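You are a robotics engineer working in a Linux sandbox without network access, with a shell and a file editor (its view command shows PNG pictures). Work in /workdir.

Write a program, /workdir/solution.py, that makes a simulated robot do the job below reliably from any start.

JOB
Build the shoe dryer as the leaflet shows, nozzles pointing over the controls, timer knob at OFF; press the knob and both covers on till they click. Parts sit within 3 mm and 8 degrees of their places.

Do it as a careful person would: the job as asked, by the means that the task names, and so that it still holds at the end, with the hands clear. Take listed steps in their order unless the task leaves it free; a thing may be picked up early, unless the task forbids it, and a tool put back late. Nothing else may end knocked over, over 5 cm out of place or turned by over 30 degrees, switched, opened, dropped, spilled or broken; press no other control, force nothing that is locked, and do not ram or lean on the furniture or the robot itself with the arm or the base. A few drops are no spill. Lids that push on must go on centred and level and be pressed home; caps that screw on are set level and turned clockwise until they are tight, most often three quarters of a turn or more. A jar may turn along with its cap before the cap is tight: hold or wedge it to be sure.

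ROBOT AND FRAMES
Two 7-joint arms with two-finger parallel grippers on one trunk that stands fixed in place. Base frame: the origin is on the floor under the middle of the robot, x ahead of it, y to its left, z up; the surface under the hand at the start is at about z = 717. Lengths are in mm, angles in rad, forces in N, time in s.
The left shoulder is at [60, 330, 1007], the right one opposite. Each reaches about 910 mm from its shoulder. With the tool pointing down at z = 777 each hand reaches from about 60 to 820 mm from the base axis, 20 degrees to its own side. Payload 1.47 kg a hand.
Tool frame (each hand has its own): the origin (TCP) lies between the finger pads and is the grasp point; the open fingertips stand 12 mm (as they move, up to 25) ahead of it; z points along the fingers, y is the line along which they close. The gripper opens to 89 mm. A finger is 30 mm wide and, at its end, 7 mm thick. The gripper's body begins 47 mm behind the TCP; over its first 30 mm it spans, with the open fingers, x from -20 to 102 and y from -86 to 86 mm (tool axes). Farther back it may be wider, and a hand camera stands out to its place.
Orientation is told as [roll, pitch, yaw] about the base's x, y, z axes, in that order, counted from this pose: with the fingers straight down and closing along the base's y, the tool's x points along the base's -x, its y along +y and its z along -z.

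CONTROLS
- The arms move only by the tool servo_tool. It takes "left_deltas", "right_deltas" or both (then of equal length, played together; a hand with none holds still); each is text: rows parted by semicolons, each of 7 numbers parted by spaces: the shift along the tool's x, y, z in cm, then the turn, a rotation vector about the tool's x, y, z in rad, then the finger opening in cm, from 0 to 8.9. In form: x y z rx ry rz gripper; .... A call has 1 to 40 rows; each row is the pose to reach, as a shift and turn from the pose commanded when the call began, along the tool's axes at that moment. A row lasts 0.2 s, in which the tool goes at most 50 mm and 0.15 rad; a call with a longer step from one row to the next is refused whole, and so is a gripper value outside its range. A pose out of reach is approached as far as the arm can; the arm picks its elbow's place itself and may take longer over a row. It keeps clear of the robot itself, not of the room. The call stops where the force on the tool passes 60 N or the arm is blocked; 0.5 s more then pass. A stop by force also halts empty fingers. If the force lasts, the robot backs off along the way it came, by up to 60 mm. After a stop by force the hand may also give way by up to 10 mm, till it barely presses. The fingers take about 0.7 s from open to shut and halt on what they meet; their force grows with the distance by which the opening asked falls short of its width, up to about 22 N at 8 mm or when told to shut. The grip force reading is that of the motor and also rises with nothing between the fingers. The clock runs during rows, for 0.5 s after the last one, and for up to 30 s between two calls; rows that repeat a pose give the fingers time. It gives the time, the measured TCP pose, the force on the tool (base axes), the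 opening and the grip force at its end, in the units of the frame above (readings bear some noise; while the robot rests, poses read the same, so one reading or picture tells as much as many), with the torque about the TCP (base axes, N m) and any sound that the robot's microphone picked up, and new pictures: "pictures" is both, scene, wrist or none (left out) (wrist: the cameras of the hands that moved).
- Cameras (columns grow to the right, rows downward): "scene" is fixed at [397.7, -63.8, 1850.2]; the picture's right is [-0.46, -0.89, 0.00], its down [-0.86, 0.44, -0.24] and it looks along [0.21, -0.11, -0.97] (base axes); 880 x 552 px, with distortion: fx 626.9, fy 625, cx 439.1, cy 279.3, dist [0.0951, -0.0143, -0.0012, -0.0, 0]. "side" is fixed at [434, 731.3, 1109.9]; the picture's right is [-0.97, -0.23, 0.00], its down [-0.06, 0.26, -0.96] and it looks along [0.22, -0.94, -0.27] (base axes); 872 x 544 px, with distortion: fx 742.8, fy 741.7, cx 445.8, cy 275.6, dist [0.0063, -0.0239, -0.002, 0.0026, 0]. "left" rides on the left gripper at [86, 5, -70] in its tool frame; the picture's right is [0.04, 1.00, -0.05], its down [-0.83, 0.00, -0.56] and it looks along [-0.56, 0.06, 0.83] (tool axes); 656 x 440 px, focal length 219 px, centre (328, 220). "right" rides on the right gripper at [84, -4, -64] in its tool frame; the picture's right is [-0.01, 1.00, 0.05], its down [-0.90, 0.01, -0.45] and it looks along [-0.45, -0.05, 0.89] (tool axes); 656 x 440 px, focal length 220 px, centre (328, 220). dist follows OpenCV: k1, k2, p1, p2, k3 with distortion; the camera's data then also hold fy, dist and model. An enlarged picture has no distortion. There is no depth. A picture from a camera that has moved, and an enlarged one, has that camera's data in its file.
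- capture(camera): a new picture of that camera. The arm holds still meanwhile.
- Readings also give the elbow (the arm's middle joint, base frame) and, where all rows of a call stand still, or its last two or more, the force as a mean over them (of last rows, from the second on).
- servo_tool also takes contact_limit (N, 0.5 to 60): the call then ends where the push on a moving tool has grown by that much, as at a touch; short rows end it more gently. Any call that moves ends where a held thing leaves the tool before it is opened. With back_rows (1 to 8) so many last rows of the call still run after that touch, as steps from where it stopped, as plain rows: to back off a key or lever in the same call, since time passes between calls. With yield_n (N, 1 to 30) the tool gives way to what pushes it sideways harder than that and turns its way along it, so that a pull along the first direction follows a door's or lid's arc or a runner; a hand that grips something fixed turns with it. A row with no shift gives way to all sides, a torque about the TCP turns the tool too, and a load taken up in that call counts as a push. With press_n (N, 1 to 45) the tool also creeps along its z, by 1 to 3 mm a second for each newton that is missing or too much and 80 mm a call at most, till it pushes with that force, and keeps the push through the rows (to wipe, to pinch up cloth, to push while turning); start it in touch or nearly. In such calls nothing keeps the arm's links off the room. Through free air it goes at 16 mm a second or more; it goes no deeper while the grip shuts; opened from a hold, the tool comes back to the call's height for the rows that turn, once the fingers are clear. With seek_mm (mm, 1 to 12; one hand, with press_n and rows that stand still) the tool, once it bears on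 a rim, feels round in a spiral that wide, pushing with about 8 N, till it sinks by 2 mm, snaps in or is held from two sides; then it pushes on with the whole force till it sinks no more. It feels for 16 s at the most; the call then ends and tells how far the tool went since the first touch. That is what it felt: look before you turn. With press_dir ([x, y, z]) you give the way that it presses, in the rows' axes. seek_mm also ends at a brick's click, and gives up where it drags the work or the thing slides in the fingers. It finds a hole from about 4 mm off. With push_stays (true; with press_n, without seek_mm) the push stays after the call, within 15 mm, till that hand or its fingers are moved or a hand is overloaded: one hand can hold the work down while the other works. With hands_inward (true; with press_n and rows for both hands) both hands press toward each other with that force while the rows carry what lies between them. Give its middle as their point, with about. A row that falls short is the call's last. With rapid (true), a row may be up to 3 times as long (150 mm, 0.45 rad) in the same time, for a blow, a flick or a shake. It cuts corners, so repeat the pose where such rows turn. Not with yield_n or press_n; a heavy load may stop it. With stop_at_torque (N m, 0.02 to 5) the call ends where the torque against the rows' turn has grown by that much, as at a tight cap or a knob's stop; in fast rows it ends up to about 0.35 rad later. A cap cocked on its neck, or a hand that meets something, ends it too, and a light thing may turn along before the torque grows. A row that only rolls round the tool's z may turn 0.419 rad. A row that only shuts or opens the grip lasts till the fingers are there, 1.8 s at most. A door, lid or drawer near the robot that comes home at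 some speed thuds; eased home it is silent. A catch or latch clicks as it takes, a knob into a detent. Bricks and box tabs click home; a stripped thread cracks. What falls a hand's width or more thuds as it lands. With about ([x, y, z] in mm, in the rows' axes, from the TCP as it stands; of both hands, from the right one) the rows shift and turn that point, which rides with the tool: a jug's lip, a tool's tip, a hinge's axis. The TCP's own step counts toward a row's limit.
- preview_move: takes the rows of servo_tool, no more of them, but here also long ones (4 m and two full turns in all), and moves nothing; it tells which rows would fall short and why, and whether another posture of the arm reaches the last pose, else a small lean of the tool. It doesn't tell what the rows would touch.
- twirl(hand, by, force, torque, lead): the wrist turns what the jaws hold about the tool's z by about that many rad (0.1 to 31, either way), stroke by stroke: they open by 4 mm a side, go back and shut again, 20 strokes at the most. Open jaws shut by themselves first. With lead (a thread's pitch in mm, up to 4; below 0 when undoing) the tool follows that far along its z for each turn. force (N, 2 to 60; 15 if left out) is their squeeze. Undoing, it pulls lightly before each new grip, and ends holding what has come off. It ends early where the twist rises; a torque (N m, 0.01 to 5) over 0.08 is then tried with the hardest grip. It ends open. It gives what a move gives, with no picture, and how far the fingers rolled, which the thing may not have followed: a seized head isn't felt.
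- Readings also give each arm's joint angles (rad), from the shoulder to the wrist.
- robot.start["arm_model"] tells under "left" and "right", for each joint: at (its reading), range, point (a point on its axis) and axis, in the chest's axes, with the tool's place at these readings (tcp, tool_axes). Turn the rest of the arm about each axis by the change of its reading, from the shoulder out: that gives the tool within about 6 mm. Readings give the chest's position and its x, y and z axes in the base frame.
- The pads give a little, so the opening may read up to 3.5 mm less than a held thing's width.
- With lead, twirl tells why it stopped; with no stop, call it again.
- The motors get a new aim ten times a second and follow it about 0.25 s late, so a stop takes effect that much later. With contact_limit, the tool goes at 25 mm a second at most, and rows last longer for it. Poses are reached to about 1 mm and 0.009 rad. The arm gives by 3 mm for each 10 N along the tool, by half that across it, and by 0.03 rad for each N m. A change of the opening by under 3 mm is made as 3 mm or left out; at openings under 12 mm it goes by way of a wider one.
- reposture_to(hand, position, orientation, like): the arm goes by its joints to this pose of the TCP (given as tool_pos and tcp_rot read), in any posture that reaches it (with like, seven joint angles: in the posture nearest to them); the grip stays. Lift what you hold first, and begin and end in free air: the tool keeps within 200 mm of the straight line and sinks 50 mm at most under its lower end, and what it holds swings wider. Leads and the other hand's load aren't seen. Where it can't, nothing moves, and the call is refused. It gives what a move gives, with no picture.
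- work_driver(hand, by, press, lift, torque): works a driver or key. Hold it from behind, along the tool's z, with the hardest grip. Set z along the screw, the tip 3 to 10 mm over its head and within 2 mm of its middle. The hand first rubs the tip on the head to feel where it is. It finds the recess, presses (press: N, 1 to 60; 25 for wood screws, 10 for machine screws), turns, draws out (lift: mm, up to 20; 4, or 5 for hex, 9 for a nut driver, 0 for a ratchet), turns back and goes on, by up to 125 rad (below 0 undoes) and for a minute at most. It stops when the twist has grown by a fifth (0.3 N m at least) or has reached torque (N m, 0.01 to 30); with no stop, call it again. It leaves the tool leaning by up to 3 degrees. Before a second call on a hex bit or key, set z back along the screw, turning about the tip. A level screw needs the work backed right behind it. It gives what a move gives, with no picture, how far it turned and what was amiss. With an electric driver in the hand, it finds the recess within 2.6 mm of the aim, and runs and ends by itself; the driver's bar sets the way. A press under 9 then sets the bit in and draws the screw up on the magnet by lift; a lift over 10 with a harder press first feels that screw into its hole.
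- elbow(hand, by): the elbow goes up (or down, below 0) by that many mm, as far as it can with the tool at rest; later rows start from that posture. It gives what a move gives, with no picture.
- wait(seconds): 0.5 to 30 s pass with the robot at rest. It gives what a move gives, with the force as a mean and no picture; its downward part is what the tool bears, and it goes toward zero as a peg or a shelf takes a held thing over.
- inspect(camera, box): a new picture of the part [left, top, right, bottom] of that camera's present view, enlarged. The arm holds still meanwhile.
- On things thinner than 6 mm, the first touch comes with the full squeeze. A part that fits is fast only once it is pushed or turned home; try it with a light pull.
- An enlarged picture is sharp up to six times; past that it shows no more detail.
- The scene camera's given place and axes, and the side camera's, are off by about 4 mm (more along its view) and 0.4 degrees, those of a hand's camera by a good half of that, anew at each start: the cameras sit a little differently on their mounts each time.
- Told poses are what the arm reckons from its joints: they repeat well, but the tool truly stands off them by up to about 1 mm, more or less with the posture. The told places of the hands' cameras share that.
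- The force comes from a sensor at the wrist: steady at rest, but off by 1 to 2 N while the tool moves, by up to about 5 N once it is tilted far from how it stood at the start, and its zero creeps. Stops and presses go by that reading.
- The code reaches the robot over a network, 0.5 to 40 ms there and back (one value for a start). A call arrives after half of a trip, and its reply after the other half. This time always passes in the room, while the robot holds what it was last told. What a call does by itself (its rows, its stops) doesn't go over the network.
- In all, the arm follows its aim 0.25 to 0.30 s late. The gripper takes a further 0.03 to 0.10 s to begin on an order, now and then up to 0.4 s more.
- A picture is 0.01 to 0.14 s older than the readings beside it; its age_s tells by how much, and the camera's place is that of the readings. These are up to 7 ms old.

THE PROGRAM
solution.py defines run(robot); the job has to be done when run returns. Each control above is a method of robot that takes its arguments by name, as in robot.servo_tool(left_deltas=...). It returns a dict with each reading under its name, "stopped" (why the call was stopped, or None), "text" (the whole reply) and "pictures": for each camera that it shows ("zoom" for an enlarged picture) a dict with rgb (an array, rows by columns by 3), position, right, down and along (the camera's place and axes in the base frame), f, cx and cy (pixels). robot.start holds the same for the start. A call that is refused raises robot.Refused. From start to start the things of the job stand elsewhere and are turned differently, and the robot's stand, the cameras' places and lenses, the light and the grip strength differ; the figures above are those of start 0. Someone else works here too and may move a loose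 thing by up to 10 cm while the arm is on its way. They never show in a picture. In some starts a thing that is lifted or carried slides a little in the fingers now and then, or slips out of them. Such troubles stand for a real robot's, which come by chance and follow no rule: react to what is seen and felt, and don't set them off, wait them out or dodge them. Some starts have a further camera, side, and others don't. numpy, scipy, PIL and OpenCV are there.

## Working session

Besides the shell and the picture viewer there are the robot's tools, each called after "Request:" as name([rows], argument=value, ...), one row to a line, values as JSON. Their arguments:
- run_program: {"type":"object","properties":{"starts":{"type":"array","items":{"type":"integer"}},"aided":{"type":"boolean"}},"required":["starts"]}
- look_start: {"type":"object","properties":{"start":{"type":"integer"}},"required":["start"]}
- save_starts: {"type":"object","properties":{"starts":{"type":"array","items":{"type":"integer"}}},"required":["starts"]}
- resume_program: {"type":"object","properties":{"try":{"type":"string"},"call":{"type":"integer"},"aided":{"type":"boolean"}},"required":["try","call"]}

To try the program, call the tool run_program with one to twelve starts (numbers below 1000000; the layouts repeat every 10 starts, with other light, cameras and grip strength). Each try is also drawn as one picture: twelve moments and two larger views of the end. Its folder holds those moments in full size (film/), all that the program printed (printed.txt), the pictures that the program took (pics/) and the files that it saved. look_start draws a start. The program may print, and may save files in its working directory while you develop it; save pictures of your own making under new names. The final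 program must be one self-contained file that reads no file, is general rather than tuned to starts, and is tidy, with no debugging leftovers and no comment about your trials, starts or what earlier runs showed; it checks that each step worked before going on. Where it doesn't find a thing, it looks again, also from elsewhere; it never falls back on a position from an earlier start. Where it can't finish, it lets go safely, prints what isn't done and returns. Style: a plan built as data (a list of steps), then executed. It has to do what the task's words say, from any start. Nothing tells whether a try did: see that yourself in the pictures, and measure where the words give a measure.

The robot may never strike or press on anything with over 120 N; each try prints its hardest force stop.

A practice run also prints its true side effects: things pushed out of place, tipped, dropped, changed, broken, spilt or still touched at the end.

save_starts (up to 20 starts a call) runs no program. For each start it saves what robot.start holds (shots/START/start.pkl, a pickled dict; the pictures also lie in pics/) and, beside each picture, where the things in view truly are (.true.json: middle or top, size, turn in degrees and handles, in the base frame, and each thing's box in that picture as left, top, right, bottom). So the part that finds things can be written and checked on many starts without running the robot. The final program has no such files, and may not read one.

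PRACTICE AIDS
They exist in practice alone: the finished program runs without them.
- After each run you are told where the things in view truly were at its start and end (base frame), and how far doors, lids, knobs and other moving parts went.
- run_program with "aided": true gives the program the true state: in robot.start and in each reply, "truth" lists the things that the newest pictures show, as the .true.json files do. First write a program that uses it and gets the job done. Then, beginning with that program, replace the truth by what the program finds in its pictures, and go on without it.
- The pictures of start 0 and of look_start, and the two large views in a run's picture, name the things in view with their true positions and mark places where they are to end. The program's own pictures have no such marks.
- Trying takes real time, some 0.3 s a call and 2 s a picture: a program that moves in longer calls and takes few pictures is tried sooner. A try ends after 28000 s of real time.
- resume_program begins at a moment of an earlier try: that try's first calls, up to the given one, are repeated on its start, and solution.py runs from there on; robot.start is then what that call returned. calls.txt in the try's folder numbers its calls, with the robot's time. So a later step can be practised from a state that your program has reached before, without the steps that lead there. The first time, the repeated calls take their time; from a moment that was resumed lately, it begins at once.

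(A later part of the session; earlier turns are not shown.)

```bash
cd /workdir && cat src/e_arm.py src/h_room.py
```

```text
# ======================================================================================
# The hand and the arm
# ======================================================================================

PAD_HALF_WIDTH, PAD_LENGTH = 15.0, 38.0
WIDE_OPEN = 88.0
ROW_SHIFT, ROW_TURN, MOST_ROWS = 36.0, 0.13, 40
GIVE = np.array([[0.53, 0, 0.3], [0, 0.6, 0], [0.3, 0, 0.88]])    # of the outstretched arm, in mm per N; x is outward


def fingertips(opening):
    """How far the fingertips stand ahead of the TCP; they swing on links 55 mm long."""
    return np.sqrt(55.0 ** 2 - (np.asarray(opening) / 2 - 9.0) ** 2) - 30.0


def finger_balls(opening):
    """Rows of x, y, z, radius that fill the fingers and their links, in the tool frame."""
    half, tip = opening / 2, fingertips(opening)
    balls = [(x, half + 3.3, tip - back, 3.3) for x in np.linspace(-12.3, 12.3, 6) for back in (3.2, 8, 14, 21, 28, 35)]
    balls += [(x, half + 8, tip - back, 5) for x in (-3.5, 3.5) for back in (13, 20, 27, 34)]
    balls += [(x, half + 9.5, tip - 44, 8.5) for x in (-9, 0, 9)]
    balls += [(x, half / 2 + 14, tip - 57, 9) for x in (-8, 8)]
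    balls += [(0, half + 22, tip - 58, 11), (0, 44 + 0.37 * opening, -37 - 0.3 * opening, 11)]
    return np.vstack([balls, np.array(balls) * [1, -1, 1, 1]])


PALM_BALLS = np.array([(x, y, -59, 14) for x in (-9, 9) for y in (-38, -19, 0, 19, 38)]
                      + [(0, y, -80, 27) for y in (-26, 0, 26)] + [(0, y, -110, 32) for y in (-20, 20)]
                      + [(-33, 0, z, 26) for z in (-92, -106)]
                      + [(0, 0, -145, 42), (0, 0, -180, 44), (0, 0, -215, 50), (0, 0, -255, 54)], float)


def hand_screen(opening):
    """The hand as its own camera sees it."""
    half, tip = opening / 2, fingertips(opening)
    solids = [box((-22, -51, -150), (22, 51, -46))]
    for side in (1, -1):
        for x, inner, outer, back, front in [(16.3, -0.3, 7.3, 40, -0.8), (9, 6, 14, 39, 7), (18, 0, 19, 52, 36),
                                             (12, 10, 43, 76, 44), (17, -10, 18, 76, 48)]:
            solids.append(box((-x, side * (half + inner), tip - back), (x, side * (half + outer), tip - front)))
    return Shape(solids, spacing=0)


def lean_and_yaw(R):
    lean = swing(-Z, R[:, 2])
    return lean, heading((rot(-lean) @ R @ TOOL_DOWN)[:, 0])


def between(A, B, shares, extra_yaw=0.0):
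    """Tool poses on the straight way from A to B; lean and yaw change evenly."""
    (lean_a, yaw_a), (lean_b, yaw_b) = lean_and_yaw(A[:3, :3]), lean_and_yaw(B[:3, :3])
    t = np.asarray(shares, float)[:, None]
    poses = np.tile(np.eye(4), (len(t), 1, 1))
    poses[:, :3, 3] = A[:3, 3] + t * (B[:3, 3] - A[:3, 3])
    yaws = yaw_a + t * (wrap(yaw_b - yaw_a) + extra_yaw)
    poses[:, :3, :3] = rot(lean_a + t * (lean_b - lean_a)) @ rot(yaws * Z) @ TOOL_DOWN
    return poses


def stroke(A, B, shift=ROW_SHIFT, turn=ROW_TURN, extra_yaw=0.0):
    """Poses from A (left out) to B in steps no longer than these, shorter at both ends."""
    probe = between(A, B, np.linspace(0, 1, 9), extra_yaw)
    distance, angle = 8 * np.max([gap(p, q) for p, q in zip(probe, probe[1:])], 0)
    count = int(np.ceil(max(distance / shift, angle / turn, 1e-6)))
    steps = np.r_[0.5, np.ones(count - 1), 0.5]
    return between(A, B, np.cumsum(steps) / count, extra_yaw)


class Arm:
    """One arm: what it can reach, the room it takes, and the calls that move it."""

    def __init__(self, robot, side):
        self.robot, self.side = robot, side
        model = robot.start["arm_model"][side]
        points, axes = np.array(model["point"]), unit(model["axis"])
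        tool_z = np.array(model["tool_axes"])[2]
        self.shoulder = points[1] + robot.start["chest position"]
        self.upper_arm, self.forearm = length(points[3] - points[1]), length(points[5] - points[3])
        self.forearm_kink = np.arccos(abs(axes[4] @ unit(points[5] - points[3])))
        self.tool_length = (model["tcp"] - points[5]) @ tool_z
        self.wrist_offset = length(np.cross(model["tcp"] - points[5], tool_z))
        self.swivel_sense, self.roll_sense = np.sign(axes[0] @ Z), np.sign(axes[6] @ Z)
        self.clicked, self.load, self.load_pose = False, None, None
        self.note(robot.start)
        self.aim, self.asked_opening = self.pose, WIDE_OPEN
        self.lens = View(robot.start["pictures"][side])
        self.mount = inv(self.pose) @ self.lens.told
        self.correction, self.palette = np.eye(4), None
        camera = apply(self.mount, [0, 0, -13])
        bracket = [(*(camera + t * ([28, 0, -125] - camera)), 11) for t in (0.35, 0.55, 0.75)]
        self.palm = np.vstack([PALM_BALLS, [(*camera, 25)], bracket])
        outward = np.sign(self.shoulder[1])
        self.home = pose(self.shoulder + [240, 0, 10], rot(Z * (np.pi - 1.2 * outward)) @ TOOL_DOWN)

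    def note(self, reply):
        side = self.side
        turn = Rotation.from_euler("xyz", reply[f"{side}_tcp_rot"]).as_matrix()
        self.pose = pose(reply[f"{side}_tool_pos"], turn @ TOOL_DOWN)
        self.opening = reply[f"{side}_opening"]
        self.force = np.array(reply[f"{side}_wrist_force"])
        self.joints = np.array(reply[f"{side}_joint angles"])
        self.elbow, self.time = np.array(reply[f"{side}_elbow"]), reply["time"]  #DEV
        self.clicked |= bool(re.search("heard:.*(snap|click)", reply["text"]))
        if self.load:
            self.load.pose = self.pose @ self.load_pose

    def hold(self, thing):
        """From now on the thing rides with the tool."""
        self.load, self.load_pose = thing, inv(self.pose) @ thing.pose

    # ---- reach

    def posture(self, poses):
        """The elbow-up posture for each tool pose."""
        x, z, tcp = poses[:, :3, 0], poses[:, :3, 2], poses[:, :3, 3]
        flange = tcp - self.tool_length * z
        outward = unit((flange - self.shoulder) * [1, 1, 0])
        forearm = unit(outward - 0.3 * Z)
        full = self.upper_arm + self.forearm
        for _ in range(4):
            offset = unit(forearm - z * np.sum(forearm * z, 1, keepdims=True))
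            wrist = flange - self.wrist_offset * offset
            line = wrist - self.shoulder
            span = np.clip(length(line), 100, full - 1)
            rise = np.arctan2(line[:, 2], length(line[:, :2]))
            slope = rise - np.arccos((span ** 2 + self.forearm ** 2 - self.upper_arm ** 2) / (2 * span * self.forearm))
            outward = unit(line * [1, 1, 0])
            forearm = outward * np.cos(slope - self.forearm_kink)[:, None] + Z * np.sin(slope - self.forearm_kink)[:, None]
        elbow = wrist - self.forearm * (outward * np.cos(slope)[:, None] + Z * np.sin(slope)[:, None])
        hinge = np.cross(offset, z)
        return {"wrist": wrist, "elbow": elbow, "hinge": hinge, "slack": full - length(line),
                "bend": np.arccos(np.clip(np.sum(forearm * z, 1), -1, 1)),
                "twist": np.arccos(np.clip(np.sum(hinge * np.cross(Z, outward), 1), -1, 1)),
                "roll": np.arctan2(np.sum(x * hinge, 1), np.sum(x * offset, 1))}

    def strain(self, poses, leeway=0.0):
        """How awkward each pose is for the arm: 0 if easy, infinite if out of reach."""
        p = self.posture(poses)
        roll = np.abs(p["roll"])
        able = ((p["slack"] > 10 - 6 * leeway) & (p["slack"] < 420) & (roll < 2.5 + 0.2 * leeway)
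                & (p["bend"] > np.maximum(0.3, 0.36 * p["twist"]) - 0.2 * leeway) & (p["bend"] < 2.3)
                & (p["twist"] < 1.7 + 0.3 * leeway))
        cost = (np.clip((45 - p["slack"]) / 35, 0, 1) ** 2 + np.clip((roll - 1.8) / 0.9, 0, 1) ** 2
                + np.clip((0.6 - p["bend"]) / 0.3, 0, 1) ** 2 + 0.3 * np.clip(p["twist"] - 0.7, 0, 1))
        return np.where(able, cost, np.inf)

    def balls(self, poses, openings):
        """Centres (pose by ball) and radii of balls that fill the hand, the forearm and the elbow."""
        sizes, which = np.unique(np.broadcast_to(openings, len(poses)), return_inverse=True)
        own = np.array([np.vstack([finger_balls(size), self.palm]) for size in sizes])[which]
        hand = np.einsum("nij,nbj->nbi", poses[:, :3, :3], own[..., :3]) + poses[:, None, :3, 3]
        p = self.posture(poses)
        arm = [p["wrist"] + t * (p["elbow"] - p["wrist"]) + aside * p["hinge"]
               for t, aside in [(0, -35), (0, 35), (0.2, -35), (0.2, 35), (0.4, 0), (0.6, 0), (0.8, 0), (1, 0)]]
        return np.hstack([hand, np.stack(arm, 1)]), np.r_[own[0, :, 3], 52, 52, 52, 52, 60, 65, 75, 125]

    # ---- moving

    def follow(self, poses, opening=None, **options):
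        """Runs the tool through these poses. Gives the reason if the call was stopped."""
        if opening is not None:
            self.asked_opening = float(np.clip(opening, 0, WIDE_OPEN))
        if np.any(np.array(gap(self.aim, poses[0])) > (48, 0.145)):
            poses = [*stroke(self.aim, poses[0]), *poses[1:]]
        for first in range(0, len(poses), MOST_ROWS):
            batch = poses[first:first + MOST_ROWS]
            steps = inv(self.aim) @ np.array(batch)
            rows = np.column_stack([steps[:, :3, 3] / 10, rotvec(steps[:, :3, :3]), [self.asked_opening / 10] * len(steps)])
            text = "; ".join(" ".join(f"{value:.4f}" for value in row) for row in rows)
            reply = self.robot.servo_tool(**{f"{self.side}_deltas": text}, **options)
            self.note(reply)
            log_move(self, batch, options, reply)  #DEV
            distance, angle = gap(batch[-1], self.pose)
            outward = rot(Z * heading(self.pose[:3, 3] - self.shoulder))
            given = outward @ GIVE @ outward.T @ self.force
            if "press_n" in options:
                self.aim = shifted(self.pose, -given)
            else:
                self.aim = self.pose if reply["stopped"] or distance > 3 + length(given) or angle > 0.05 else batch[-1]
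            if self.load and ("left the tool" in str(reply["stopped"]) or self.opening < self.asked_opening + 1.5):
                self.load.pose, self.load = None, None
                raise Trouble("the part slipped out of the fingers")
            if reply["stopped"] or ((distance > 10 or angle > 0.08) and "press_n" not in options):
                return reply["stopped"] or "the tool fell short"
        return None

    def glide(self, target, step=ROW_SHIFT, opening=None, **options):
        return self.follow(stroke(self.aim, target, step), opening, **options)

    def settle_at(self, target):
        """Goes to a pose close by and takes up the error that is left at the foot of the load."""
        for _ in range(3):
            aim = target @ inv(self.pose) @ self.aim
            self.follow([*stroke(self.aim, aim, 15, 0.06), aim])
            if length((self.pose - target)[:2] @ self.load_pose[:, 3]) < 0.6:
                break

    def push_down(self, force, poses=None, slant=0.0, **options):
        """An arm that is aimed straight down also shoves outward as it gives; a slant inward makes up for that."""
        way = (unit(slant * unit((self.shoulder - self.aim[:3, 3]) * [1, 1, 0]) - Z) @ self.aim[:3, :3]).tolist()
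        return self.follow([self.aim] * 4 if poses is None else poses, press_n=force, press_dir=way, **options)

    def set_opening(self, opening):
        self.follow([self.aim], opening)

    def go_home_first(self):
        """Unwinds the wrist where it stands at the start, and goes to the resting pose."""
        unwound = pose(self.pose[:3, 3], rot(Z * (np.pi + heading(self.pose[:3, 3] - self.shoulder))) @ TOOL_DOWN)
        short_way = wrap(lean_and_yaw(unwound[:3, :3])[1] - lean_and_yaw(self.pose[:3, :3])[1])
        laps = np.round((-self.roll_sense * self.joints[6] - short_way) / (2 * np.pi))
        self.follow(stroke(self.aim, unwound, extra_yaw=2 * np.pi * laps), 30)
        self.cruise(stroke(unwound, self.home))

    def cruise(self, poses, opening=None):
        """Follows a way through free air in short stages, so that the elbow never swings far out."""
        hinges = self.posture(np.array([self.aim, *poses]))["hinge"]
        swung = np.cumsum(np.maximum(length(np.diff(hinges, axis=0)), 0.05))
        for stage in np.split(np.array(poses), np.flatnonzero(np.diff(swung // 0.31)) + 1):
            self.straighten()
            if stop := self.follow(stage, opening):
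                return stop
        return self.straighten()

    def straighten(self):
        """Brings the elbow back into the upright plane through the wrist, where the third joint reads zero."""
        if abs(self.joints[2]) < 0.18:
            return
        before = self.joints, self.pose, self.elbow_drift  #DEV
        like = self.joints.copy()
        like[0], like[2] = self.swivel_sense * heading(self.posture(self.pose[None])["wrist"][0] - self.shoulder), 0
        angles = Rotation.from_matrix(self.aim[:3, :3] @ TOOL_DOWN).as_euler("xyz")
        with contextlib.suppress(self.robot.Refused):
            self.note(self.robot.reposture_to(hand=self.side, position=self.aim[:3, 3].tolist(), orientation=angles.tolist(),
                                              like=(like + 0.3 * (like - self.joints)).tolist()))
        log('reposture', self.side, before[0][2], self.joints[2], before[2], self.elbow_drift, gap(before[1], self.pose)[0], np.abs(self.joints - before[0]).max(), 't=%.1f' % self.time)  #DEV

    @property  #DEV
    def elbow_drift(self): return length(self.posture(self.pose[None])["elbow"][0] - self.elbow)  #DEV
  #DEV
    # ---- seeing

    def photo(self, points=None, margin=8.0):
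        """A picture of the hand's camera, enlarged on these points if any."""
        self.lens.told = self.pose @ self.mount
        self.lens.correct(self.correction)
        picture = take_picture(self.robot, self.side, self.lens, points, margin)
        return Photo(picture, self.correction, [(hand_screen(self.opening), self.pose)], palette=self.palette)


def take_picture(robot, camera, lens, points=None, margin=0.0):
    if points is None:
        return robot.capture(camera=camera)["pictures"][camera]
    pixels = lens.project(points)
    border = margin * lens.f / max(lens.local(points)[:, 2].mean(), 30)
    low = np.clip(pixels.min(0) - border, 0, lens.size)
    high = np.clip(pixels.max(0) + border, 0, lens.size)
    if (high - low).min() < 8 or ((high - low) / lens.size).max() > 0.85:
        return take_picture(robot, camera, lens)
    half = np.maximum(high - low, lens.size / 6) / 2
    middle = np.clip((low + high) / 2, half, lens.size - half)
    return robot.inspect(camera=camera, box=[int(v) for v in np.r_[middle - half, middle + half]])["pictures"]["zoom"]


# ======================================================================================
# What stands where, and the ways between
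# ======================================================================================

class Bench:
    """What is known of the work place."""

    def __init__(self, arms, board):
        self.arms, self.board = arms, board
        self.things, self.base = [], None
        self.screens = []                       # (shape, pose) of what hides parts but is none
        self.clutter = np.zeros((0, 3))         # points on things that are no part of the job
        self.open_ends = np.zeros(2, bool)      # whether the room was seen to go on beyond each end of the board
        self.phantoms = []                      # (kind, place) where a closer look showed nothing
        (long, wide), ahead = board.half, board.pose
        self.unexplored = [Slab(ahead @ pose(place), np.array(half)) for *place, half in [
            (0, 0, 170, (long + 300, wide + 60)), (0, wide + 230, 300, (long + 300, 200)),
            (long + 170, 0, 320, (150, wide + 20)), (-long - 170, 0, 320, (150, wide + 20))]]

    @property
    def table(self):
        return self.board.z - BOARD_THICKNESS

    @property
    def deck(self):
        return Slab(self.base.pose, BASE_SIZE * self.base.kind.scale / 2)

    def laid(self, shape, T, eye):
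        """From a rest on the board's plane to the true one on the same line of sight.

        That may be on the base, on the table, or tipped over the board's edge.
        """
        middle, corners = apply(T, shape.middle), apply(T, shape.corners)
        if self.deck.beyond(middle).max() < 0:
            T = shifted(T, Z * (self.deck.z - self.board.z))
        elif (beyond := self.board.beyond(middle)).max() > 0:
            outward = self.board.pose[:3, beyond.argmax()]
            outward = outward * np.sign(outward @ (middle - self.board.pose[:3, 3]))
            edge = np.r_[middle[:2], self.board.z] - beyond.max() * outward
            foot = (corners[corners[:, 2] < self.board.z + 1] - edge) @ outward
            tipped = turned(T, np.cross(Z, outward) * BOARD_THICKNESS / max(foot.max(), 15), edge)
            T = tipped if foot.min() < -1 else shifted(T, -Z * BOARD_THICKNESS)
        now = apply(T, shape.middle)
        return shifted(T, eye + (middle - eye) * (now - eye)[2] / (middle - eye)[2] - now)

    def above_floor(self, points):
        """How far points are from the table, the board and the base's body."""
        free = np.minimum(points[..., 2] - self.table, self.board.distance(points))
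        if self.base:
            scale = self.base.kind.scale
            in_well = scale * WELL_WIDTH / 2 - length(apply(inv(self.base.pose), points)[..., :2] - np.multiply(WELL, scale))
            free = np.minimum(free, np.maximum(self.deck.distance(points), in_well))
        return free

    def sunk(self, shape, T):
        """How deep a shape at this pose reaches into the board or the table."""
        corners = apply(T, shape.corners)
        return -np.minimum(corners[:, 2] - self.table, self.board.distance(corners)).min(initial=0)

    def known(self, but=()):
        return [thing for thing in self.things if thing.pose is not None and thing not in but]

    def bodies(self, but=()):
        return [thing.body for thing in self.known(but)]

    def loose(self):
        return [thing for thing in self.things if thing.kind.grips and not thing.fitted]

    def move_base(self, T):
        """The base has been pushed; what stands on it has gone along."""
        change, deck = T @ inv(self.base.pose), self.deck
        for thing in self.known():
            if thing.fitted or deck.beyond(thing.middle).max() < 0:
                thing.pose = change @ thing.pose

    def has_room_for(self, kind, T):
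        middle = apply(T, kind.shape.middle)
        if not kind.grips and (self.board.beyond(middle).max() > -10 or any(
                length((thing.middle - middle)[:2]) < 18 for thing in self.known() if thing.kind.name != "nozzle")):
            return False
        return all(overlap((kind.shape, T), body) < 0.25 for body in self.bodies())

    def note_leaflet(self, points):
        """The largest upright sheet among these points hides what its pictures would be taken for."""
        along = apply(inv(self.board.pose), points)[:, 0]
        self.open_ends = np.array([np.sum(sign * along > self.board.half[0] + 600) > 300 for sign in (-1, 1)])
        clusters = clusters_of(self.raised(points))
        if clusters and np.ptp((sheet := sheet_among(max(clusters, key=len)))[:, 2]) > 150:
            self.screens = [(Shape([hull(sheet)], spacing=0), np.eye(4))]

    def raised(self, points):
        height, beyond = points[:, 2] - self.table, self.board.beyond(points).max(1)
        points = points[(height > np.where(beyond > 15, 16, 40)) & (height < 500) & (beyond < 400)]
        return points[thin_out(points, 4.0)]

    def note_clutter(self, points):
        """What stands up from the table and is no known thing has to be kept clear of, down to the table."""
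        points = self.raised(points)
        known = cKDTree(np.vstack([apply(T, shape.cloud) for shape, T in self.bodies()]))
        skins = []
        for cluster in clusters_of(points[known.query(points)[0] > 16], reach=20, least=40):
            solid = Shape([hull(np.vstack([cluster, cluster * [1, 1, 0] + Z * self.table]))], spacing=0)
            skins.append(solid.scatter(10.0)[0])
            log('clutter', len(cluster), apply(inv(self.board.pose), cluster).min(0).round(), apply(inv(self.board.pose), cluster).max(0).round())  #DEV
        self.clutter, self.unexplored = np.vstack([np.zeros((0, 3)), *skins]), []


class Room:
    """What one arm has to keep clear of."""

    def __init__(self, bench, arm, but=()):
        self.bench, self.arm = bench, arm
        points = np.vstack([np.zeros((0, 3))] + [apply(T, shape.cloud) for shape, T in bench.bodies(but)])
        other = next(a for a in bench.arms if a is not arm)
        centres, radii = other.balls(other.home[None], 30)
        clouds = [(points[bench.above_floor(points) > 1], 0), (bench.clutter, 12), (centres[0, radii > 10], 55)]
        self.trees = [(cKDTree(cloud, balanced_tree=False), margin) for cloud, margin in clouds if len(cloud)]
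        self.along = bench.board.pose[:3, 0]
        centres, radii = arm.balls(arm.home[None], 30)
        free = [(centres[0] @ self.along, radii + 30), (bench.board.corners() @ self.along, 150)]
        free += [(thing.middle @ self.along, 85) for thing in bench.known()]
        self.walls = np.array([min(np.min(at - room) for at, room in free), max(np.max(at + room) for at, room in free)])
        self.walls += bench.open_ends * [-200, 200]

    def clearance(self, centres, radii, enough=14.0):
        """The free space round each ball, up to enough; the floor is left out."""
        radii = np.broadcast_to(radii, centres.shape[:-1])
        along = centres @ self.along
        free = np.min([along - self.walls[0], self.walls[1] - along,
                       *(slab.distance(centres) for slab in self.bench.unexplored)], 0)
        for tree, margin in self.trees:
            near = length(np.clip(centres, tree.mins, tree.maxes) - centres) < radii + margin + enough
            for group in (near & (radii <= 15), near & (radii > 15)):
                if group.any():
                    found = tree.query(centres[group], distance_upper_bound=radii[group].max() + margin + enough)[0]
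                    free[group] = np.minimum(free[group], found - margin)
        return np.minimum(free - radii, enough)

    def freedom(self, poses, opening, load=None):
        """The least free space round the hand at each pose. The load is points in the tool frame."""
        centres, radii = self.arm.balls(poses, opening)
        if load is not None:
            carried = np.einsum("nij,pj->npi", poses[:, :3, :3], load) + poses[:, None, :3, 3]
            centres, radii = np.hstack([centres, carried]), np.r_[radii, np.ones(len(load))]
        return np.minimum(self.clearance(centres, radii), self.bench.above_floor(centres) - radii).min(1)

    def route(self, start, goal, opening, load=None):
        """Tool poses along a low, clear way; None if there is none."""
        ends = np.array([start[:3, 3], goal[:3, 3]])
        inward = unit((self.arm.shoulder - ends) * [1, 1, 0])
        spare = np.maximum(length((ends - self.arm.shoulder)[:, :2]) - 560, 0)
        at_ends = np.minimum(self.freedom(np.array([start, goal]), opening, load), 3) - 4
        detours = sorted(itertools.product((0, 25, 50, 80, 115, 155, 200, 260), (0, 35, 80, 140, 220)),
                         key=lambda detour: detour[0] + 0.7 * detour[1])
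        tight = None
        for rise, pull in detours:
            stops = [start, *(shifted(end, way * min(pull, most) + Z * max(0, ends[:, 2].min() + rise - end[2, 3]))
                              for end, way, most in zip((start, goal), inward, spare)), goal]
            for laps in (0, 1, -1):
                legs = [leg for leg in zip(stops, stops[1:], (0, 2 * np.pi * laps, 0))
                        if leg[0] is stops[1] or gap(*leg[:2])[0] > 0.01]
                poses = np.vstack([stroke(A, B, 14, 0.1, extra) for A, B, extra in legs])
                if np.isinf(self.arm.strain(poses, leeway=1.0)[2:]).any():
                    continue
                needed = np.min(at_ends + 0.25 * length(poses[:, None, :3, 3] - ends), 1)
                for part in (slice(1, None, 4), slice(None)):
                    free = self.freedom(poses[part], opening, load)
                    margin = free[free < needed[part]].min(initial=np.inf)
                    if margin < (12 if tight else 4):
                        break
                else:
                    tight = [T for A, B, extra in legs for T in stroke(A, B, extra_yaw=extra)]
                    if margin >= 12:
                        return tight
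                break
        return tight

    def viewpoints(self, target, distances, sight, opening, bonus):
        """Free tool poses from which the hand's camera sees the target, the best first.

        The sight is the line of sight in the tool frame; the bonus rates lines of sight and rotations.
        """
        arm = self.arm
        azimuth = heading(target - arm.shoulder)
        leans = [np.zeros(3)] + [-angle * rot(Z * (azimuth + aside))[:, 1]
                                 for angle in (0.3, 0.6, 0.85) for aside in (-1.6, -0.8, 0, 0.8, 1.6)]
        turns = np.array([rot(lean) @ rot(Z * yaw) @ TOOL_DOWN for lean in leans for yaw in np.arange(12) * np.pi / 6])
        away = np.repeat(distances, len(turns))
        poses = np.tile(np.eye(4), (len(away), 1, 1))
        poses[:, :3, :3] = turns = np.tile(turns, (len(distances), 1, 1))
        sights = turns @ sight
        poses[:, :3, 3] = target - away[:, None] * sights - turns @ arm.mount[:3, 3]
        cost = arm.strain(poses) + away / 150 + 0.3 * np.abs(arm.posture(poses)["roll"]) - bonus(sights, turns)
        bodies = [(shape, inv(T)) for shape, T in self.bench.bodies() if length(apply(T, shape.middle) - target) > 20]
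        for k in np.argsort(cost)[:np.isfinite(cost).sum()]:
            eye, near = target - away[k] * sights[k], target - 15 * sights[k]
            if self.freedom(poses[k:k + 1], opening)[0] >= 13 and not any(
                    shape.hides(apply(back, eye), apply(back, [near]))[0] for shape, back in bodies):
                yield poses[k]


def travel(bench, arm, goal, opening=None):
    """Takes the tool to the goal by a clear way, with the other arm at rest."""
    if goal is not arm.home:
        rest(bench, [other for other in bench.arms if other is not arm])
    cloud = arm.load and arm.load.kind.shape.cloud
    load = apply(arm.load_pose, cloud[thin_out(cloud, 6.0)]) if arm.load else None
    way = Room(bench, arm, (arm.load,)).route(arm.aim, goal, arm.opening if opening is None else opening, load)
    if stop := arm.cruise(way, opening) if way else "there is no clear way":
        raise Trouble(f"the {arm.side} hand did not get there: {stop}")


def rest(bench, arms):
    for arm in arms:
        if gap(arm.pose, arm.home)[0] > 15:
            travel(bench, arm, arm.home, 30)
```

```bash
cd /workdir && cat src/k_eyes.py src/i_steps.py src/z_dev.py exp/x4.py; cat dev/all.py dev/lg.sh dev/seg.sh dev/sh.sh
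```

```text
# ======================================================================================
# Keeping track of where things are
# ======================================================================================

TOLD_TABLE_HEIGHT = 717.0
CONTENTS = {"nozzle": 4, "drip cup": 4, "air filter": 1, "fan wheel": 1, "intake cover": 1, "long tube": 2,
            "short tube": 2, "cedar cover": 1, "cedar block": 1, "timer knob": 1, "holder": 4, "peg": 4}
SIGHT, HIGH_SIGHT = unit([-0.5, 0, 1]), unit([-0.25, 0, 1])     # lines of sight in the tool frame


class Eyes:
    """Takes the pictures, and keeps the bench true to them."""

    def __init__(self, robot, arms):
        self.robot, self.arms = robot, arms
        self.correction, self.palette = np.eye(4), None
        self.handled = []       # the corners of parts as they were taken or let go since the last review
        self.overview = Photo(take_picture(robot, "scene", None))
        self.bench = Bench(arms, find_board(self.overview, TOLD_TABLE_HEIGHT + BOARD_THICKNESS))

    def from_scene(self, region):
        picture = mosaic(self.robot, "scene", self.overview, region.corners(), 3)
        return Photo(picture, self.correction, palette=self.palette)

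    def region(self, centre, half):
        return Slab(pose([*centre[:2], self.bench.board.z], self.bench.board.pose[:3, :3]), np.ones(2) * half)

    @property
    def everywhere(self):
        return Slab(self.bench.board.pose, self.bench.board.half + [180, 120])

    def go_and_see(self, arm, target, distances, bonus, sight=SIGHT):
        room = Room(self.bench, arm)
        for T in itertools.islice(room.viewpoints(target, distances, sight, 0, bonus), 5):
            if room.route(arm.aim, T, 0):
                travel(self.bench, arm, T, 0)
                return True
        return False

    def go_near(self, thing):
        """Brings a hand's camera close to the thing, and gives that arm."""
        for arm in sorted(self.arms, key=lambda a: length(a.shoulder - thing.middle)):
            if self.go_and_see(arm, thing.middle, [170, 210, 260], lambda sights, _: -sights[:, 2]):
                return arm
        raise Trouble(f"no hand can get a look at the {thing.kind.name}")

    # ---- the first look round

    def survey(self):
        """Measures the base, the cameras and the kit's scale; finds the parts and what stands round them."""
        bench, shape = self.bench, Shape(*base_form(), spacing=2.5)
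        guess = find_base(self.overview, bench.board, shape)
        views, rounds = [], []
        for arm in self.arms:
            views += [(arm.side, photo) for photo in self.views_of_base(arm, guess[:3, 3])]
            rounds += [(arm.side, photos) for photos in self.views_round_board(arm)]
        rest(bench, self.arms)
        self.overview = Photo(take_picture(self.robot, "scene", None))
        whole = self.from_scene(self.everywhere)
        views += [(side, photo) for side, photos in rounds for photo in photos]
        views.append(("scene", whole.crop(apply(guess, shape.corners), 50)))
        sightings = [(camera, photo, locate_base(photo, shape, guess)) for camera, photo in views
                     if photo.open_to(apply(guess, shape.corners)).mean() > 0.7]
        log('sightings', [(c[0], round(float(f.support), 2)) for c, _, f in sightings])  #DEV
        sightings = [(camera, photo, fit) for camera, photo, fit in sightings
                     if (fit.support > 0.7 and fit.doubt < 1) or camera == "scene"]
        if len(sightings) < 3:
            raise Trouble("the hands' cameras do not show the base")
        base_pose, scale, corrections = calibrate(sightings, guess)

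        self.correction = corrections["scene"]
        for photo in (self.overview, whole):
            photo.correct(self.correction)
        for camera, photo in views:
            photo.correct(corrections[camera])
        kinds = make_kinds(scale)
        bench.board = find_board(self.overview, base_pose[2, 3] - scale * BASE_HEIGHT)
        bench.base = Thing(kinds["base"], base_pose)
        bench.things = [bench.base] + [Thing(kinds[name]) for name, count in CONTENTS.items() for _ in range(count)]
        self.palette = whole.palette = Palette([whole], bench.deck, bench.board)
        for arm in self.arms:
            own = [photo for side, photo in views if side == arm.side] or [whole]
            arm.correction, arm.palette = corrections[arm.side], Palette(own, bench.deck, bench.board)

        points = np.vstack([np.zeros((0, 3))] + [edge_points(photos[0], photos[1:]) for _, photos in rounds])
        bench.note_leaflet(points)
        keep('survey', self, whole, points)  #DEV
        find_missing(bench, whole, self.everywhere, bench.things)
        bench.note_clutter(points)
        self.search_by_hand(bench.loose())
        bench.note_clutter(points)
        snap('survey', [from_above(whole, self.everywhere, 0.8)], bench.bodies(), bench.bodies())  #DEV

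    def views_of_base(self, arm, target):
        turns = []

        def novelty(sights, rotations):
            apart = [np.minimum(length(rotvec(rotations @ R.T)), 1.5) + 2 * np.minimum(length(sights - R @ SIGHT), 0.6)
                     for R in turns]
            return 3 * np.min(apart, 0) if turns else 0

        while len(turns) < 3 and self.go_and_see(arm, target, [240, 280, 330, 390], novelty):
            turns.append(arm.pose[:3, :3])
            yield arm.photo()

    def views_round_board(self, arm):
        """Groups of four photos of the board's ends and of its far side, each taken a little apart."""
        board = self.bench.board
        for side, far in [(-1, 0), (0, 1), (1, 0)]:
            target = apply(board.pose, [side * (board.half[0] + 60), far * board.half[1], 110])
            wanted = unit(board.pose[:3, :3] @ [0.55 * side, 0.6, -1])
            if arm is min(self.arms, key=lambda a: length(a.shoulder - target)) and self.go_and_see(
                    arm, target, [420, 490, 570], lambda sights, _: -5 * length(sights - wanted), HIGH_SIGHT):
                first, back = arm.aim, unit((arm.shoulder - arm.aim[:3, 3]) * [1, 1, 0])
                inward = np.cross(Z, back) * np.sign(np.cross(Z, back) @ (board.pose - first)[:3, 3])
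                photos = [arm.photo()]
                for offset in (60 * back, 60 * back + 60 * inward, 15 * back + 60 * inward):
                    travel(self.bench, arm, shifted(first, offset))
                    photos.append(arm.photo())
                yield photos[2:] + photos[:2]

    # ---- from above

    def review(self):
        """With the arms at rest, looks closely at all that has changed since the last time."""
        bench = self.bench
        rest(bench, self.arms)
        self.follow_base()
        before, self.overview = self.overview, Photo(take_picture(self.robot, "scene", None), self.correction)
        change = np.log((self.overview.blurred(1.1) + 15) / (before.blurred(1.1) + 15))
        inside = outline_mask(self.overview, self.everywhere.corners())
        changed = (np.abs(change - np.median(change[inside], 0)).max(2) > 0.11) & inside
        while self.handled:
            changed |= outline_mask(self.overview, self.handled.pop())
        count, labels = cv2.connectedComponents(cv2.dilate(changed.astype(np.uint8), disc(31)))
        places = []
        for patch in (changed & (labels == label) for label in range(1, count)):
            if patch.sum() > 12:
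                points = apply(inv(bench.board.pose), self.overview.on_level(pixels_of(patch), bench.board.z))
                middle = apply(bench.board.pose, (points.min(0) + points.max(0)) / 2)
                region = self.region(middle, np.ptp(points[:, :2], axis=0) / 2 + 60)
                places.append((self.from_scene(region), region))
                for thing in bench.known():
                    if thing.kind.grips and patch[silhouette(self.overview, *thing.body)].mean() > 0.05:
                        self.check_from_above(thing, places[-1][0])
        for photo, region in places:
            find_missing(bench, photo, region, bench.things)
            snap('review', [photo], bench.bodies(), bench.bodies())  #DEV

    def follow_base(self):
        """The base stands loose on the board. Finds it again, however far it has been pushed."""
        bench, (shape, T) = self.bench, self.bench.base.body
        level, best = spring((30, 30, 0.01), (0.01, 0.01, 10)), Fit(T)
        near = [(np.zeros(3), 0)]
        far = sorted(((np.array([x, y, 0]), yaw) for x, y in itertools.product(range(-105, 106, 15), repeat=2)
                      for yaw in (0, 0.2, -0.2) if np.hypot(x, y) < 115), key=lambda push: length(push[0]) + 200 * abs(push[1]))
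        for margin, pushes in ((25, near), (140, far)):
            photo = self.from_scene(Slab(T, bench.deck.half + margin))
            coarse = photo.crop(apply(T, shape.corners), margin, 1.0)
            for shift, yaw in pushes:
                fit = fit_shape(shape, shifted(T, shift) @ spin(yaw), [coarse], level, reaches=(12, 8, 5, 3))
                riders = [(thing.kind.shape, fit.pose @ inv(T) @ thing.pose) for thing in bench.known() if thing.fitted]
                best = fit_shape(shape, fit.pose, [photo], level, riders, (3, 2, 1.5, 1)) if fit.support > 0.3 else fit
                if best.support > 0.65:
                    log('  base', best.support, (best.pose - T)[:3, 3], np.degrees(gap(best.pose, T)[1]))  #DEV
                    if np.dot(gap(best.pose, T), (1, 100)) > 1.2:
                        bench.move_base(best.pose)
                    return
        raise Trouble("the base is not in sight")

    def check_from_above(self, thing, photo):
        fit = fit_at_rest(self.bench, thing.kind, thing.pose, photo, (thing,), fit_part if thing.fitted else fit_from_around)
        log('  review', thing.kind.name, thing.fitted, fit.support, fit.seen, (fit.pose - thing.pose)[:3, 3])  #DEV
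        if fit.seen < 3 * thing.kind.shape.radius:
            return
        if fit.support < (0.3 if thing.fitted else 0.55):
            thing.pose, thing.fitted = None, False
        elif not thing.fitted and np.dot(gap(fit.pose, thing.pose), (1, 20)) > 3:
            thing.pose = fit.pose
        elif length(apply(fit.pose, thing.kind.shape.middle) - thing.middle) > 3:
            thing.fitted = False

    def search_by_hand(self, things):
        """Looks all over with the hands' cameras till every thing is found; first where the resting arms hide most."""
        bench = self.bench
        targets = apply(bench.board.pose, [[*bench.board.half * place, 20]
                                           for place in itertools.product((-1, -0.5, 0, 0.5, 1), (-0.6, 0.6))])
        for target in sorted(targets, key=lambda target: min(length(arm.shoulder - target) for arm in self.arms)):
            if all(thing.pose is not None for thing in things):
                break
            arm = min(self.arms, key=lambda a: length(a.shoulder - target))
            region = self.region(target, 150)
            if self.go_and_see(arm, target, [300, 360, 420], lambda sights, _: -4 * sights[:, 2], HIGH_SIGHT):
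                find_missing(bench, arm.photo(region.corners()), region, things)
        rest(bench, self.arms)

    def look_again(self, things):
        """Takes a fresh and close look at things that could not be found or taken."""
        for thing in things:
            with contextlib.suppress(Trouble):
                if thing.pose is not None:
                    self.look_closely(self.go_near(thing), thing)
        if any(thing.pose is None for thing in things):
            rest(self.bench, self.arms)
            find_missing(self.bench, self.from_scene(self.everywhere), self.everywhere, things)
            self.search_by_hand(things)

    # ---- from the hand

    def look_closely(self, arm, thing):
        """Brings the pose of a loose thing up to date from the hand's camera."""
        bench, kind, middle = self.bench, thing.kind, thing.middle
        self.handled.append(thing.corners)
        photo = arm.photo(thing.corners, 30)
        fit = fit_from_around(kind, thing.pose, [photo], bench.bodies((thing,)), rest_spring(lift=2, tilt=5))
        log('  close', kind.name, fit.support, fit.seen, fit.doubt, (fit.pose - thing.pose)[:3, 3], show(fit.pose), snap('close', [photo], [(kind.shape, fit.pose)], bench.bodies((thing,))), vs_truth(arm, kind, fit.pose))  #DEV
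        thing.pose = None
        if fit.support < 0.75 or not kind.lies_as_usual(fit.pose):
            least = max(fit.support - 0.05 * (not kind.lies_as_usual(fit.pose)), 0.65)
            find_missing(bench, photo, self.region(middle, 30 + 2 * kind.shape.radius), [thing], least)
        if thing.pose is None and fit.support > 0.5:
            thing.pose = shifted(fit.pose, Z * bench.sunk(kind.shape, fit.pose))
        if thing.pose is None:
            bench.phantoms.append((kind, middle))
            thing.failed_grasps.append(arm.pose)
            raise Trouble(f"the {kind.name} is not where it was seen")

    def look_in_hand(self, arm, more_photos=()):
        """Brings the pose of what the hand holds up to date."""
        thing = arm.load
        photos, others = [arm.photo(thing.corners, 12), *more_photos], self.bench.bodies((thing,))
        pads, axes = apply(arm.pose, Z * (fingertips(arm.opening) - 6)), arm.pose[:3, :3]
        stiffness = spring((3, 1, 3), (2, 6, 2), axes)
        best = fit_part(thing.kind, thing.pose, photos, others, stiffness, (3, 2, 1.5, 1, 0.7))
        slips = [(0 * Y, 0 * Y, 0.88)] + [(Y * size, 0 * Y, 0.88) for size in (0.1, -0.1)]
        slips += [(0 * Y, way * size, 0.8) for size in (6, -6) for way in (Z, X)]
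        slips += [(way * size, 0 * Y, 0.72) for size in (0.22, -0.22, 0.45, -0.45) for way in (Y, X)]
        for turn, shift, good_enough in slips:
            if best.support < good_enough:
                start = shifted(turned(thing.pose, axes @ turn, pads), axes @ shift)
                fit = fit_part(thing.kind, start, photos, others, stiffness / 9, (6, 4, 3, 2, 1.5, 1, 0.7))
                best = fit if fit.support > best.support + 0.02 else best
        log('  in hand', thing.kind.name, best.support, best.seen, best.doubt, (best.pose - thing.pose)[:3, 3] @ axes, np.degrees(rotvec(best.pose[:3, :3] @ thing.pose[:3, :3].T) @ axes), snap('hand', photos[:1], [(thing.kind.shape, best.pose)], others), vs_truth(arm, thing.kind, best.pose))  #DEV
        if best.support > 0.4:
            thing.pose = best.pose
            arm.hold(thing)

    def seat_as_seen(self, arm, spot):
        """The spot's pose as this hand's camera shows it now, and the photos."""
        if spot.host is None:
            return spot.pose, []
        photos = [arm.photo(spot.pose[None, :3, 3] + Z * spot.depth, 50), arm.photo()]
        for give, reaches in [(1.5, (3, 2, 1.5, 1, 0.7)), (8, (9, 6, 4, 3, 2, 1.5, 1, 0.7))]:
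            fit = fit_shape(*spot.host.body, photos, spring((give, give, 1), (0.4, 0.4, 0.7 * give)),
                            self.bench.bodies((spot.host,)), reaches)
            if fit.support > 0.75:
                break
        seat = fit.pose @ inv(spot.host.pose) @ spot.pose
        log('  seat', spot.host.kind.name, fit.support, fit.seen, fit.doubt, (seat - spot.pose)[:3, 3], np.degrees(rotvec(seat[:3, :3] @ spot.pose[:3, :3].T)), snap('seat', photos[:1], [(spot.host.kind.shape, fit.pose)], self.bench.bodies((spot.host,))))  #DEV
        if fit.support < 0.45 and fit.seen > 60:
            raise Trouble(f"the {spot.host.kind.name} is not where it was seen")
        return seat, photos

    def misfit(self, arm, thing, spot):
        """How a part that was let go lies off its seat: aside, above, and in its angle."""
        seat, photos = self.seat_as_seen(arm, spot)
        seat, others = shifted(seat, -Z * spot.short), self.bench.bodies((thing,))
        photos[1] = arm.photo(thing.corners, 15)
        fit = max((fit_part(thing.kind, T, photos, others, spring((0.7, 0.7, 5), (2, 2, 6)), (3, 2, 1.5, 1, 0.7))
                   for T in (seat, thing.pose)), key=lambda fit: fit.support)
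        off = inv(seat) @ fit.pose
        turn = rotvec(off[:3, :3]) * [1, 1, thing.kind.turns == 1 or not thing.kind.is_round]
        shift = (fit.pose - seat)[:3, 3]
        log('  misfit', thing.kind.name, fit.support, fit.seen, shift, np.degrees(turn), snap('fitted', photos[1:], [(thing.kind.shape, fit.pose)], others), vs_truth(arm, thing.kind, fit.pose))  #DEV
        if fit.support < 0.35 and fit.seen > 60:
            thing.pose = None
            raise Trouble(f"the {thing.kind.name} is not in its seat")
        thing.pose = spot.end @ off
        return length(shift[:2]), shift[2], length(turn)


# ======================================================================================
# The leaflet's steps
# ======================================================================================

@dataclass(eq=False)
class Step:
    picture: int            # the leaflet's number; steps of one picture may be done in any order
    part: str
    place: tuple            # of the part's foot, in the base's frame
    depth: float            # how far it goes into or over what takes it
    clicks: bool = False
    thing: Thing = None     # the part that sits there

    @property
    def done(self):
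        return self.thing is not None and self.thing.fitted

    def seat(self, base):
        return base.pose @ pose(np.multiply(self.place, base.kind.scale))


def leaflet_steps():
    tubes = list(zip(["long tube", "long tube", "short tube", "short tube"], SPIGOTS))
    lowest_first = [tubes[k] for k in (2, 3, 1, 0)]
    return [
        Step(2, "cedar block", (*POCKET, -POCKET_DEPTH), POCKET_DEPTH),
        Step(2, "fan wheel", (*WELL, -WELL_DEPTH), WELL_DEPTH),
        Step(3, "air filter", (*WELL, -FILTER_PLUG), FILTER_PLUG),
        Step(4, "timer knob", (*SHAFT, 0), 10, clicks=True),
        Step(4, "cedar cover", (*POCKET, 0), 13, clicks=True),
        Step(4, "intake cover", (*WELL, 0), 12, clicks=True),
        *(Step(5, "drip cup", (*at, 0), SPIGOT_HEIGHT) for at in (SPIGOTS[k] for k in (2, 1, 3, 0))),
        *(Step(6, name, (*at, CUP_FLOOR), SPIGOT_HEIGHT - CUP_FLOOR) for name, at in lowest_first),
        *(Step(7, "nozzle", (*at, CUP_FLOOR + TUBE_LENGTH[name] - NOZZLE_PLUG), NOZZLE_PLUG) for name, at in lowest_first),
    ]


import pickle, time, os, sys
np.set_printoptions(precision=2, suppress=True, linewidth=220)
T0 = time.time()
LOGFILE = 'log.txt'
def log(*a):
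    line = '%4d ' % (time.time() - T0) + ' '.join('%.2f' % v if isinstance(v, (float, np.floating)) else str(v) for v in a)
    if LOGFILE is None: print(line)
    else:
        with open(LOGFILE, 'a') as f: print(line, file=f)
def log_move(arm, batch, options, reply):
    E = inv(batch[-1]) @ arm.pose
    extra = [l for l in reply['text'].splitlines() if not l.startswith(('left_', 'right_', 'chest', 'time', 'stopped', 'left joints', 'right joints', 'truth'))]
    log('   #%s' % getattr(arm.robot, '_n', '?'), 't=%.0f' % reply['time'], arm.side[0], len(batch), {k: (np.round(v, 2).tolist()) for k, v in options.items()} or '', 'at', arm.pose[:3, 3].round(1), 'err', (arm.pose[:3, 3] - batch[-1][:3, 3]).round(1), '%.3f' % gap(batch[-1], arm.pose)[1],
        'o', arm.opening, 'F', arm.force, 'elb %d' % length(arm.posture(arm.pose[None])['elbow'][0] - arm.elbow), reply['stopped'] or '', extra or '')
def pk(picture):
    p = dict(picture); p['rgb'] = cv2.imencode('.png', p['rgb'])[1]; return p
def show(T):
    return '%s yaw %.1f tilt %.1f' % (T[:3, 3].round(1), np.degrees(heading(T[:, 0])), np.degrees(np.arccos(np.clip(T[2, 2], -1, 1))))
def draw(ph, items, scale=1, others=()):
    im = cv2.resize(ph.rgb[..., ::-1], None, fx=scale, fy=scale, interpolation=cv2.INTER_AREA).copy()
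    for shape, T in items:
        idx, tr = ph.lines_of(shape, T, others)
        for q, t in zip((ph.project(apply(T, shape.points[idx])) + 0.5) * scale - 0.5, tr):
            cv2.circle(im, tuple(np.round(q * 16).astype(int)), 12, (0, 255, 0) if t > 0.5 else (0, 255, 255), -1, cv2.LINE_AA, 4)
    return im
NSNAP = [0]
def snap(name, photos, items, others=()):
    if LOGFILE is None: return
    os.makedirs('ov', exist_ok=True)
    for ph in photos:
        NSNAP[0] += 1
        cv2.imwrite('ov/%03d_%s.jpg' % (NSNAP[0], name.replace(' ', '_')), draw(ph, items, 1, others))
    return NSNAP[0]

import gzip, json
def cfg():
    try: return json.load(open('/workdir/dev/cfg.json'))
    except Exception: return {}
class Counting:
    def __init__(s, r): s._r, s._n, s.start, s.Refused, s.truth = r, 0, r.start, r.Refused, None
    def __getattr__(s, name):
        f = getattr(s._r, name)
        def call(**k):
            s._n += 1; reply = f(**k)
            if reply.get('truth') is not None: s.truth = reply['truth']
            return reply
        return call
class Pk(pickle.Pickler):
    def persistent_id(s, o):
        if isinstance(o, Counting): return ('robot',)
        if isinstance(o, Kind): return ('kind', o.name, float(o.scale))
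        if isinstance(o, type) and globals().get(o.__name__) is o and o.__module__ == Pk.__module__: return ('class', o.__name__)
        if isinstance(o, dict) and o and all(isinstance(k, int) for k in o) and all(isinstance(v, np.ndarray) and v.ndim == 3 for v in o.values()): return ('empty',)
        if isinstance(o, np.ndarray) and o.dtype == np.uint8 and o.ndim == 3: return ('png', cv2.imencode('.png', o)[1].tobytes())
def keep(name, *what):
    if LOGFILE is None: return
    os.makedirs('ck', exist_ok=True)
    with open('ck/%s.pkl' % name, 'wb') as f: Pk(f).dump(what)
def fetch(path, robot=None):
    kinds = {}
    class U(pickle.Unpickler):
        def persistent_load(s, p):
            if p[0] == 'robot': return robot
            if p[0] == 'class': return globals()[p[1]]
            if p[0] == 'empty': return {}
            if p[0] == 'png': return cv2.imdecode(np.frombuffer(p[1], np.uint8), 1)
            if not kinds: kinds.update(make_kinds(p[2]))
            return kinds[p[1]]
    return U(open(path, 'rb')).load()
def checkpoint(worker, turn):
    n = worker.eyes.robot._n
    log('==== turn', turn, 'call', n, 'done', sum(s.done for s in worker.steps), 'missing', [t.kind.name for t in worker.bench.things if t.pose is None])
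    keep('%04d' % n, worker)
    c = cfg()
    if turn >= c.get('turns', 999) or os.path.exists('/workdir/dev/STOP'): raise Trouble('dev stop')
def resumed(robot):
    if robot.start['time'] < 5: return False
    c = cfg(); robot._n = c['call']
    worker, = fetch('/workdir/runs/%s/ck/%04d.pkl' % (c['try'], c['call']), robot)
    for s, new in zip(worker.steps, leaflet_steps()): s.place, s.depth = new.place, new.depth
    worker.__dict__.setdefault("stumped", True)
    for arm in worker.bench.arms: arm.clicked = False; arm.note(robot.start)
    try: (globals().get('experiment') or execute)(worker, worker.steps)
    except Trouble as t: print('end', t)
    print([s.part for s in worker.steps if not s.done])
    return True
def tell_move(m):
    ln = lambda S: np.degrees(np.arccos(-(S.pose @ m.grasp)[2, 2].clip(-1, 1)))
    log('MOVE', m.thing.kind.name, m.arm.side, 'cost', m.cost, 'lean %d>%d' % (ln(m.source), ln(m.target)), 'w', m.width, 'open', np.round(m.openings), 'tips', apply(m.grasp, Z * fingertips(m.width)).round(1), 'from', show(m.source.pose), 'to', 'seat' if m.target.step else 'holder' if m.target.host else 'board', show(m.target.pose), 'short', m.target.short)
TRUE_NAME = {'nozzle': 'toe nozzle', 'long tube': 'long air tube', 'short tube': 'short air tube'}
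def vs_truth(arm, kind, T):
    truth = getattr(arm.robot, 'truth', None) or []
    if isinstance(truth, dict): truth = truth.get('things') or [t for v in truth.values() for t in (v['things'] if isinstance(v, dict) else v)]
    mid = apply(T, kind.shape.middle)
    same = [t for t in truth if t['name'] == TRUE_NAME.get(kind.name, kind.name) and 'centre' in t]
    if not same: return ''
    t = min(same, key=lambda t: length(mid - t['centre']))
    return 'TRUE off %s yaw %s tilt %s' % ((mid - t['centre']).round(1), t.get('yaw'), t.get('tilt'))

def experiment(worker, steps):
    b = worker.bench; eyes = worker.eyes; arm = b.arms[1]
    th = b.loose()[0]
    for name, roll, opening, force, dist in [('pad', np.pi / 2, 36, 4, 12), ('shutX', np.pi / 2, 0, 4, 12), ('shutY', 0, 0, 4, 12), ('shutX', np.pi / 2, 0, 2, 12), ('pad', np.pi / 2, 36, 2, 30), ('shutY', 0, 0, 2, 30)]:
        try:
            eyes.look_closely(eyes.go_near(th), th)
            cloud = apply(th.pose, th.kind.shape.skin); top = cloud[cloud[:, 2] > cloud[:, 2].max() - 2].mean(0)
            out = heading(top - arm.shoulder)
            R = rot(Z * out) @ rot(-Y * 0.75) @ rot(Z * np.pi) @ TOOL_DOWN @ rot(Z * roll)
            if opening: edge = max((R @ [0, s * opening / 2, fingertips(opening)] for s in (1, -1)), key=lambda p: p[2])
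            else:
                c = oblong(30, 14, fingertips(0)) @ R.T; edge = c[c[:, 2] < c[:, 2].min() + 0.1].mean(0)
            T = pose(top - edge, R); p = arm.posture(T[None])
            log('EXP', name, force, dist, top, p['slack'], p['bend'], Room(b, arm, (th,)).freedom(T[None], opening))
            arm.glide(shifted(arm.aim, Z * 15) @ pose(-Z * 30), 15)
            arm.cruise(stroke(arm.aim, shifted(T, Z * 30) @ pose(-Z * 40)), opening)
            arm.glide(shifted(T, Z * 6), 8, contact_limit=3)
            arm.glide(shifted(T, -Z * 5), 1.5, contact_limit=3)
            cv2.imwrite('x_%s_%d_a.jpg' % (name, force), arm.photo(th.corners, 30).rgb[..., ::-1])
            way = -rot(Z * out)[:, 0] * dist
            arm.push_down(force, [arm.aim] * 5 + list(stroke(arm.aim, shifted(arm.aim, way), 2)))
            cv2.imwrite('x_%s_%d_b.jpg' % (name, force), arm.photo(th.corners, 30).rgb[..., ::-1])
            log('RESULT', way, vs_truth(arm, th.kind, th.pose))
            arm.glide(shifted(arm.aim, Z * 35), 5)
            eyes.review()
        except Trouble as t:
            log('TROUBLE', t); eyes.review()
import sys,glob,json,time,pickle; sys.path.insert(0,'/workdir/dev')
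from m import montage
for _f in sorted(glob.glob('/workdir/src/*.py')): exec(compile(open(_f).read(),_f,'exec'))
LOGFILE=None
def start(i): return pickle.load(open(f'/workdir/shots/{i}/start.pkl','rb'))
def unpk(p):
    p=dict(p); p['rgb']=cv2.imdecode(p['rgb'],1); return p
#!/bin/bash
# lg.sh run_dir : a short account
grep -E "TROUBLE|FITTED|sought|leant|blocked" /workdir/runs/$1/log.txt | cut -c1-${2:-150} | sed -e 's/FITTED /+/' -e 's/ False$//' -e 's/^ *//' | tr '\n' ';'; echo; tail -n 3 /workdir/runs/$1/printed.txt | grep -v "Trying anew"
#!/bin/bash
# seg.sh run from_s to_s [grep pattern] : compact log between two times
awk -v a=$2 -v b=$3 '$1>=a && $1<=b' /workdir/runs/$1/log.txt | grep -E "${4:-.}" | grep -vE "^ *[0-9]+ (elbow|reposture)" | sed -E -e "s/, 'press_dir': \[[^]]*\]//" -e "s/'contact_limit'/cl/" -e "s/stopped in row ([0-9]+) \((right|left) hand\): /STOP\1 /" -e "s/; the commanded pose[^[]*//" -e "s/the force on the tool changed by as much as was asked/touch/" -e "s/ t=[0-9]+//" -e "s/, 'stops so far: [0-9]+'//" -e "s/\['stops so far: [0-9]+'\]//" -e 's/ +/ /g' | cut -c1-${5:-200}
#!/bin/bash
# sh.sh : compacts a log on stdin
grep -v reposture | sed -E -e "s/'contact_limit'/cl/" -e "s/, 'press_dir': \[[^]]*\]//" -e 's/ +/ /g' -e "s/; the commanded pose[^[]*//" -e "s/the force on the tool changed by as much as was asked/touch/" -e "s/\['stops so far: [0-9]+'\]//" -e "s/stopped in row ([0-9]+) \((right|left) hand\): /STOP\1 /" | cut -c1-${1:-180}
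```

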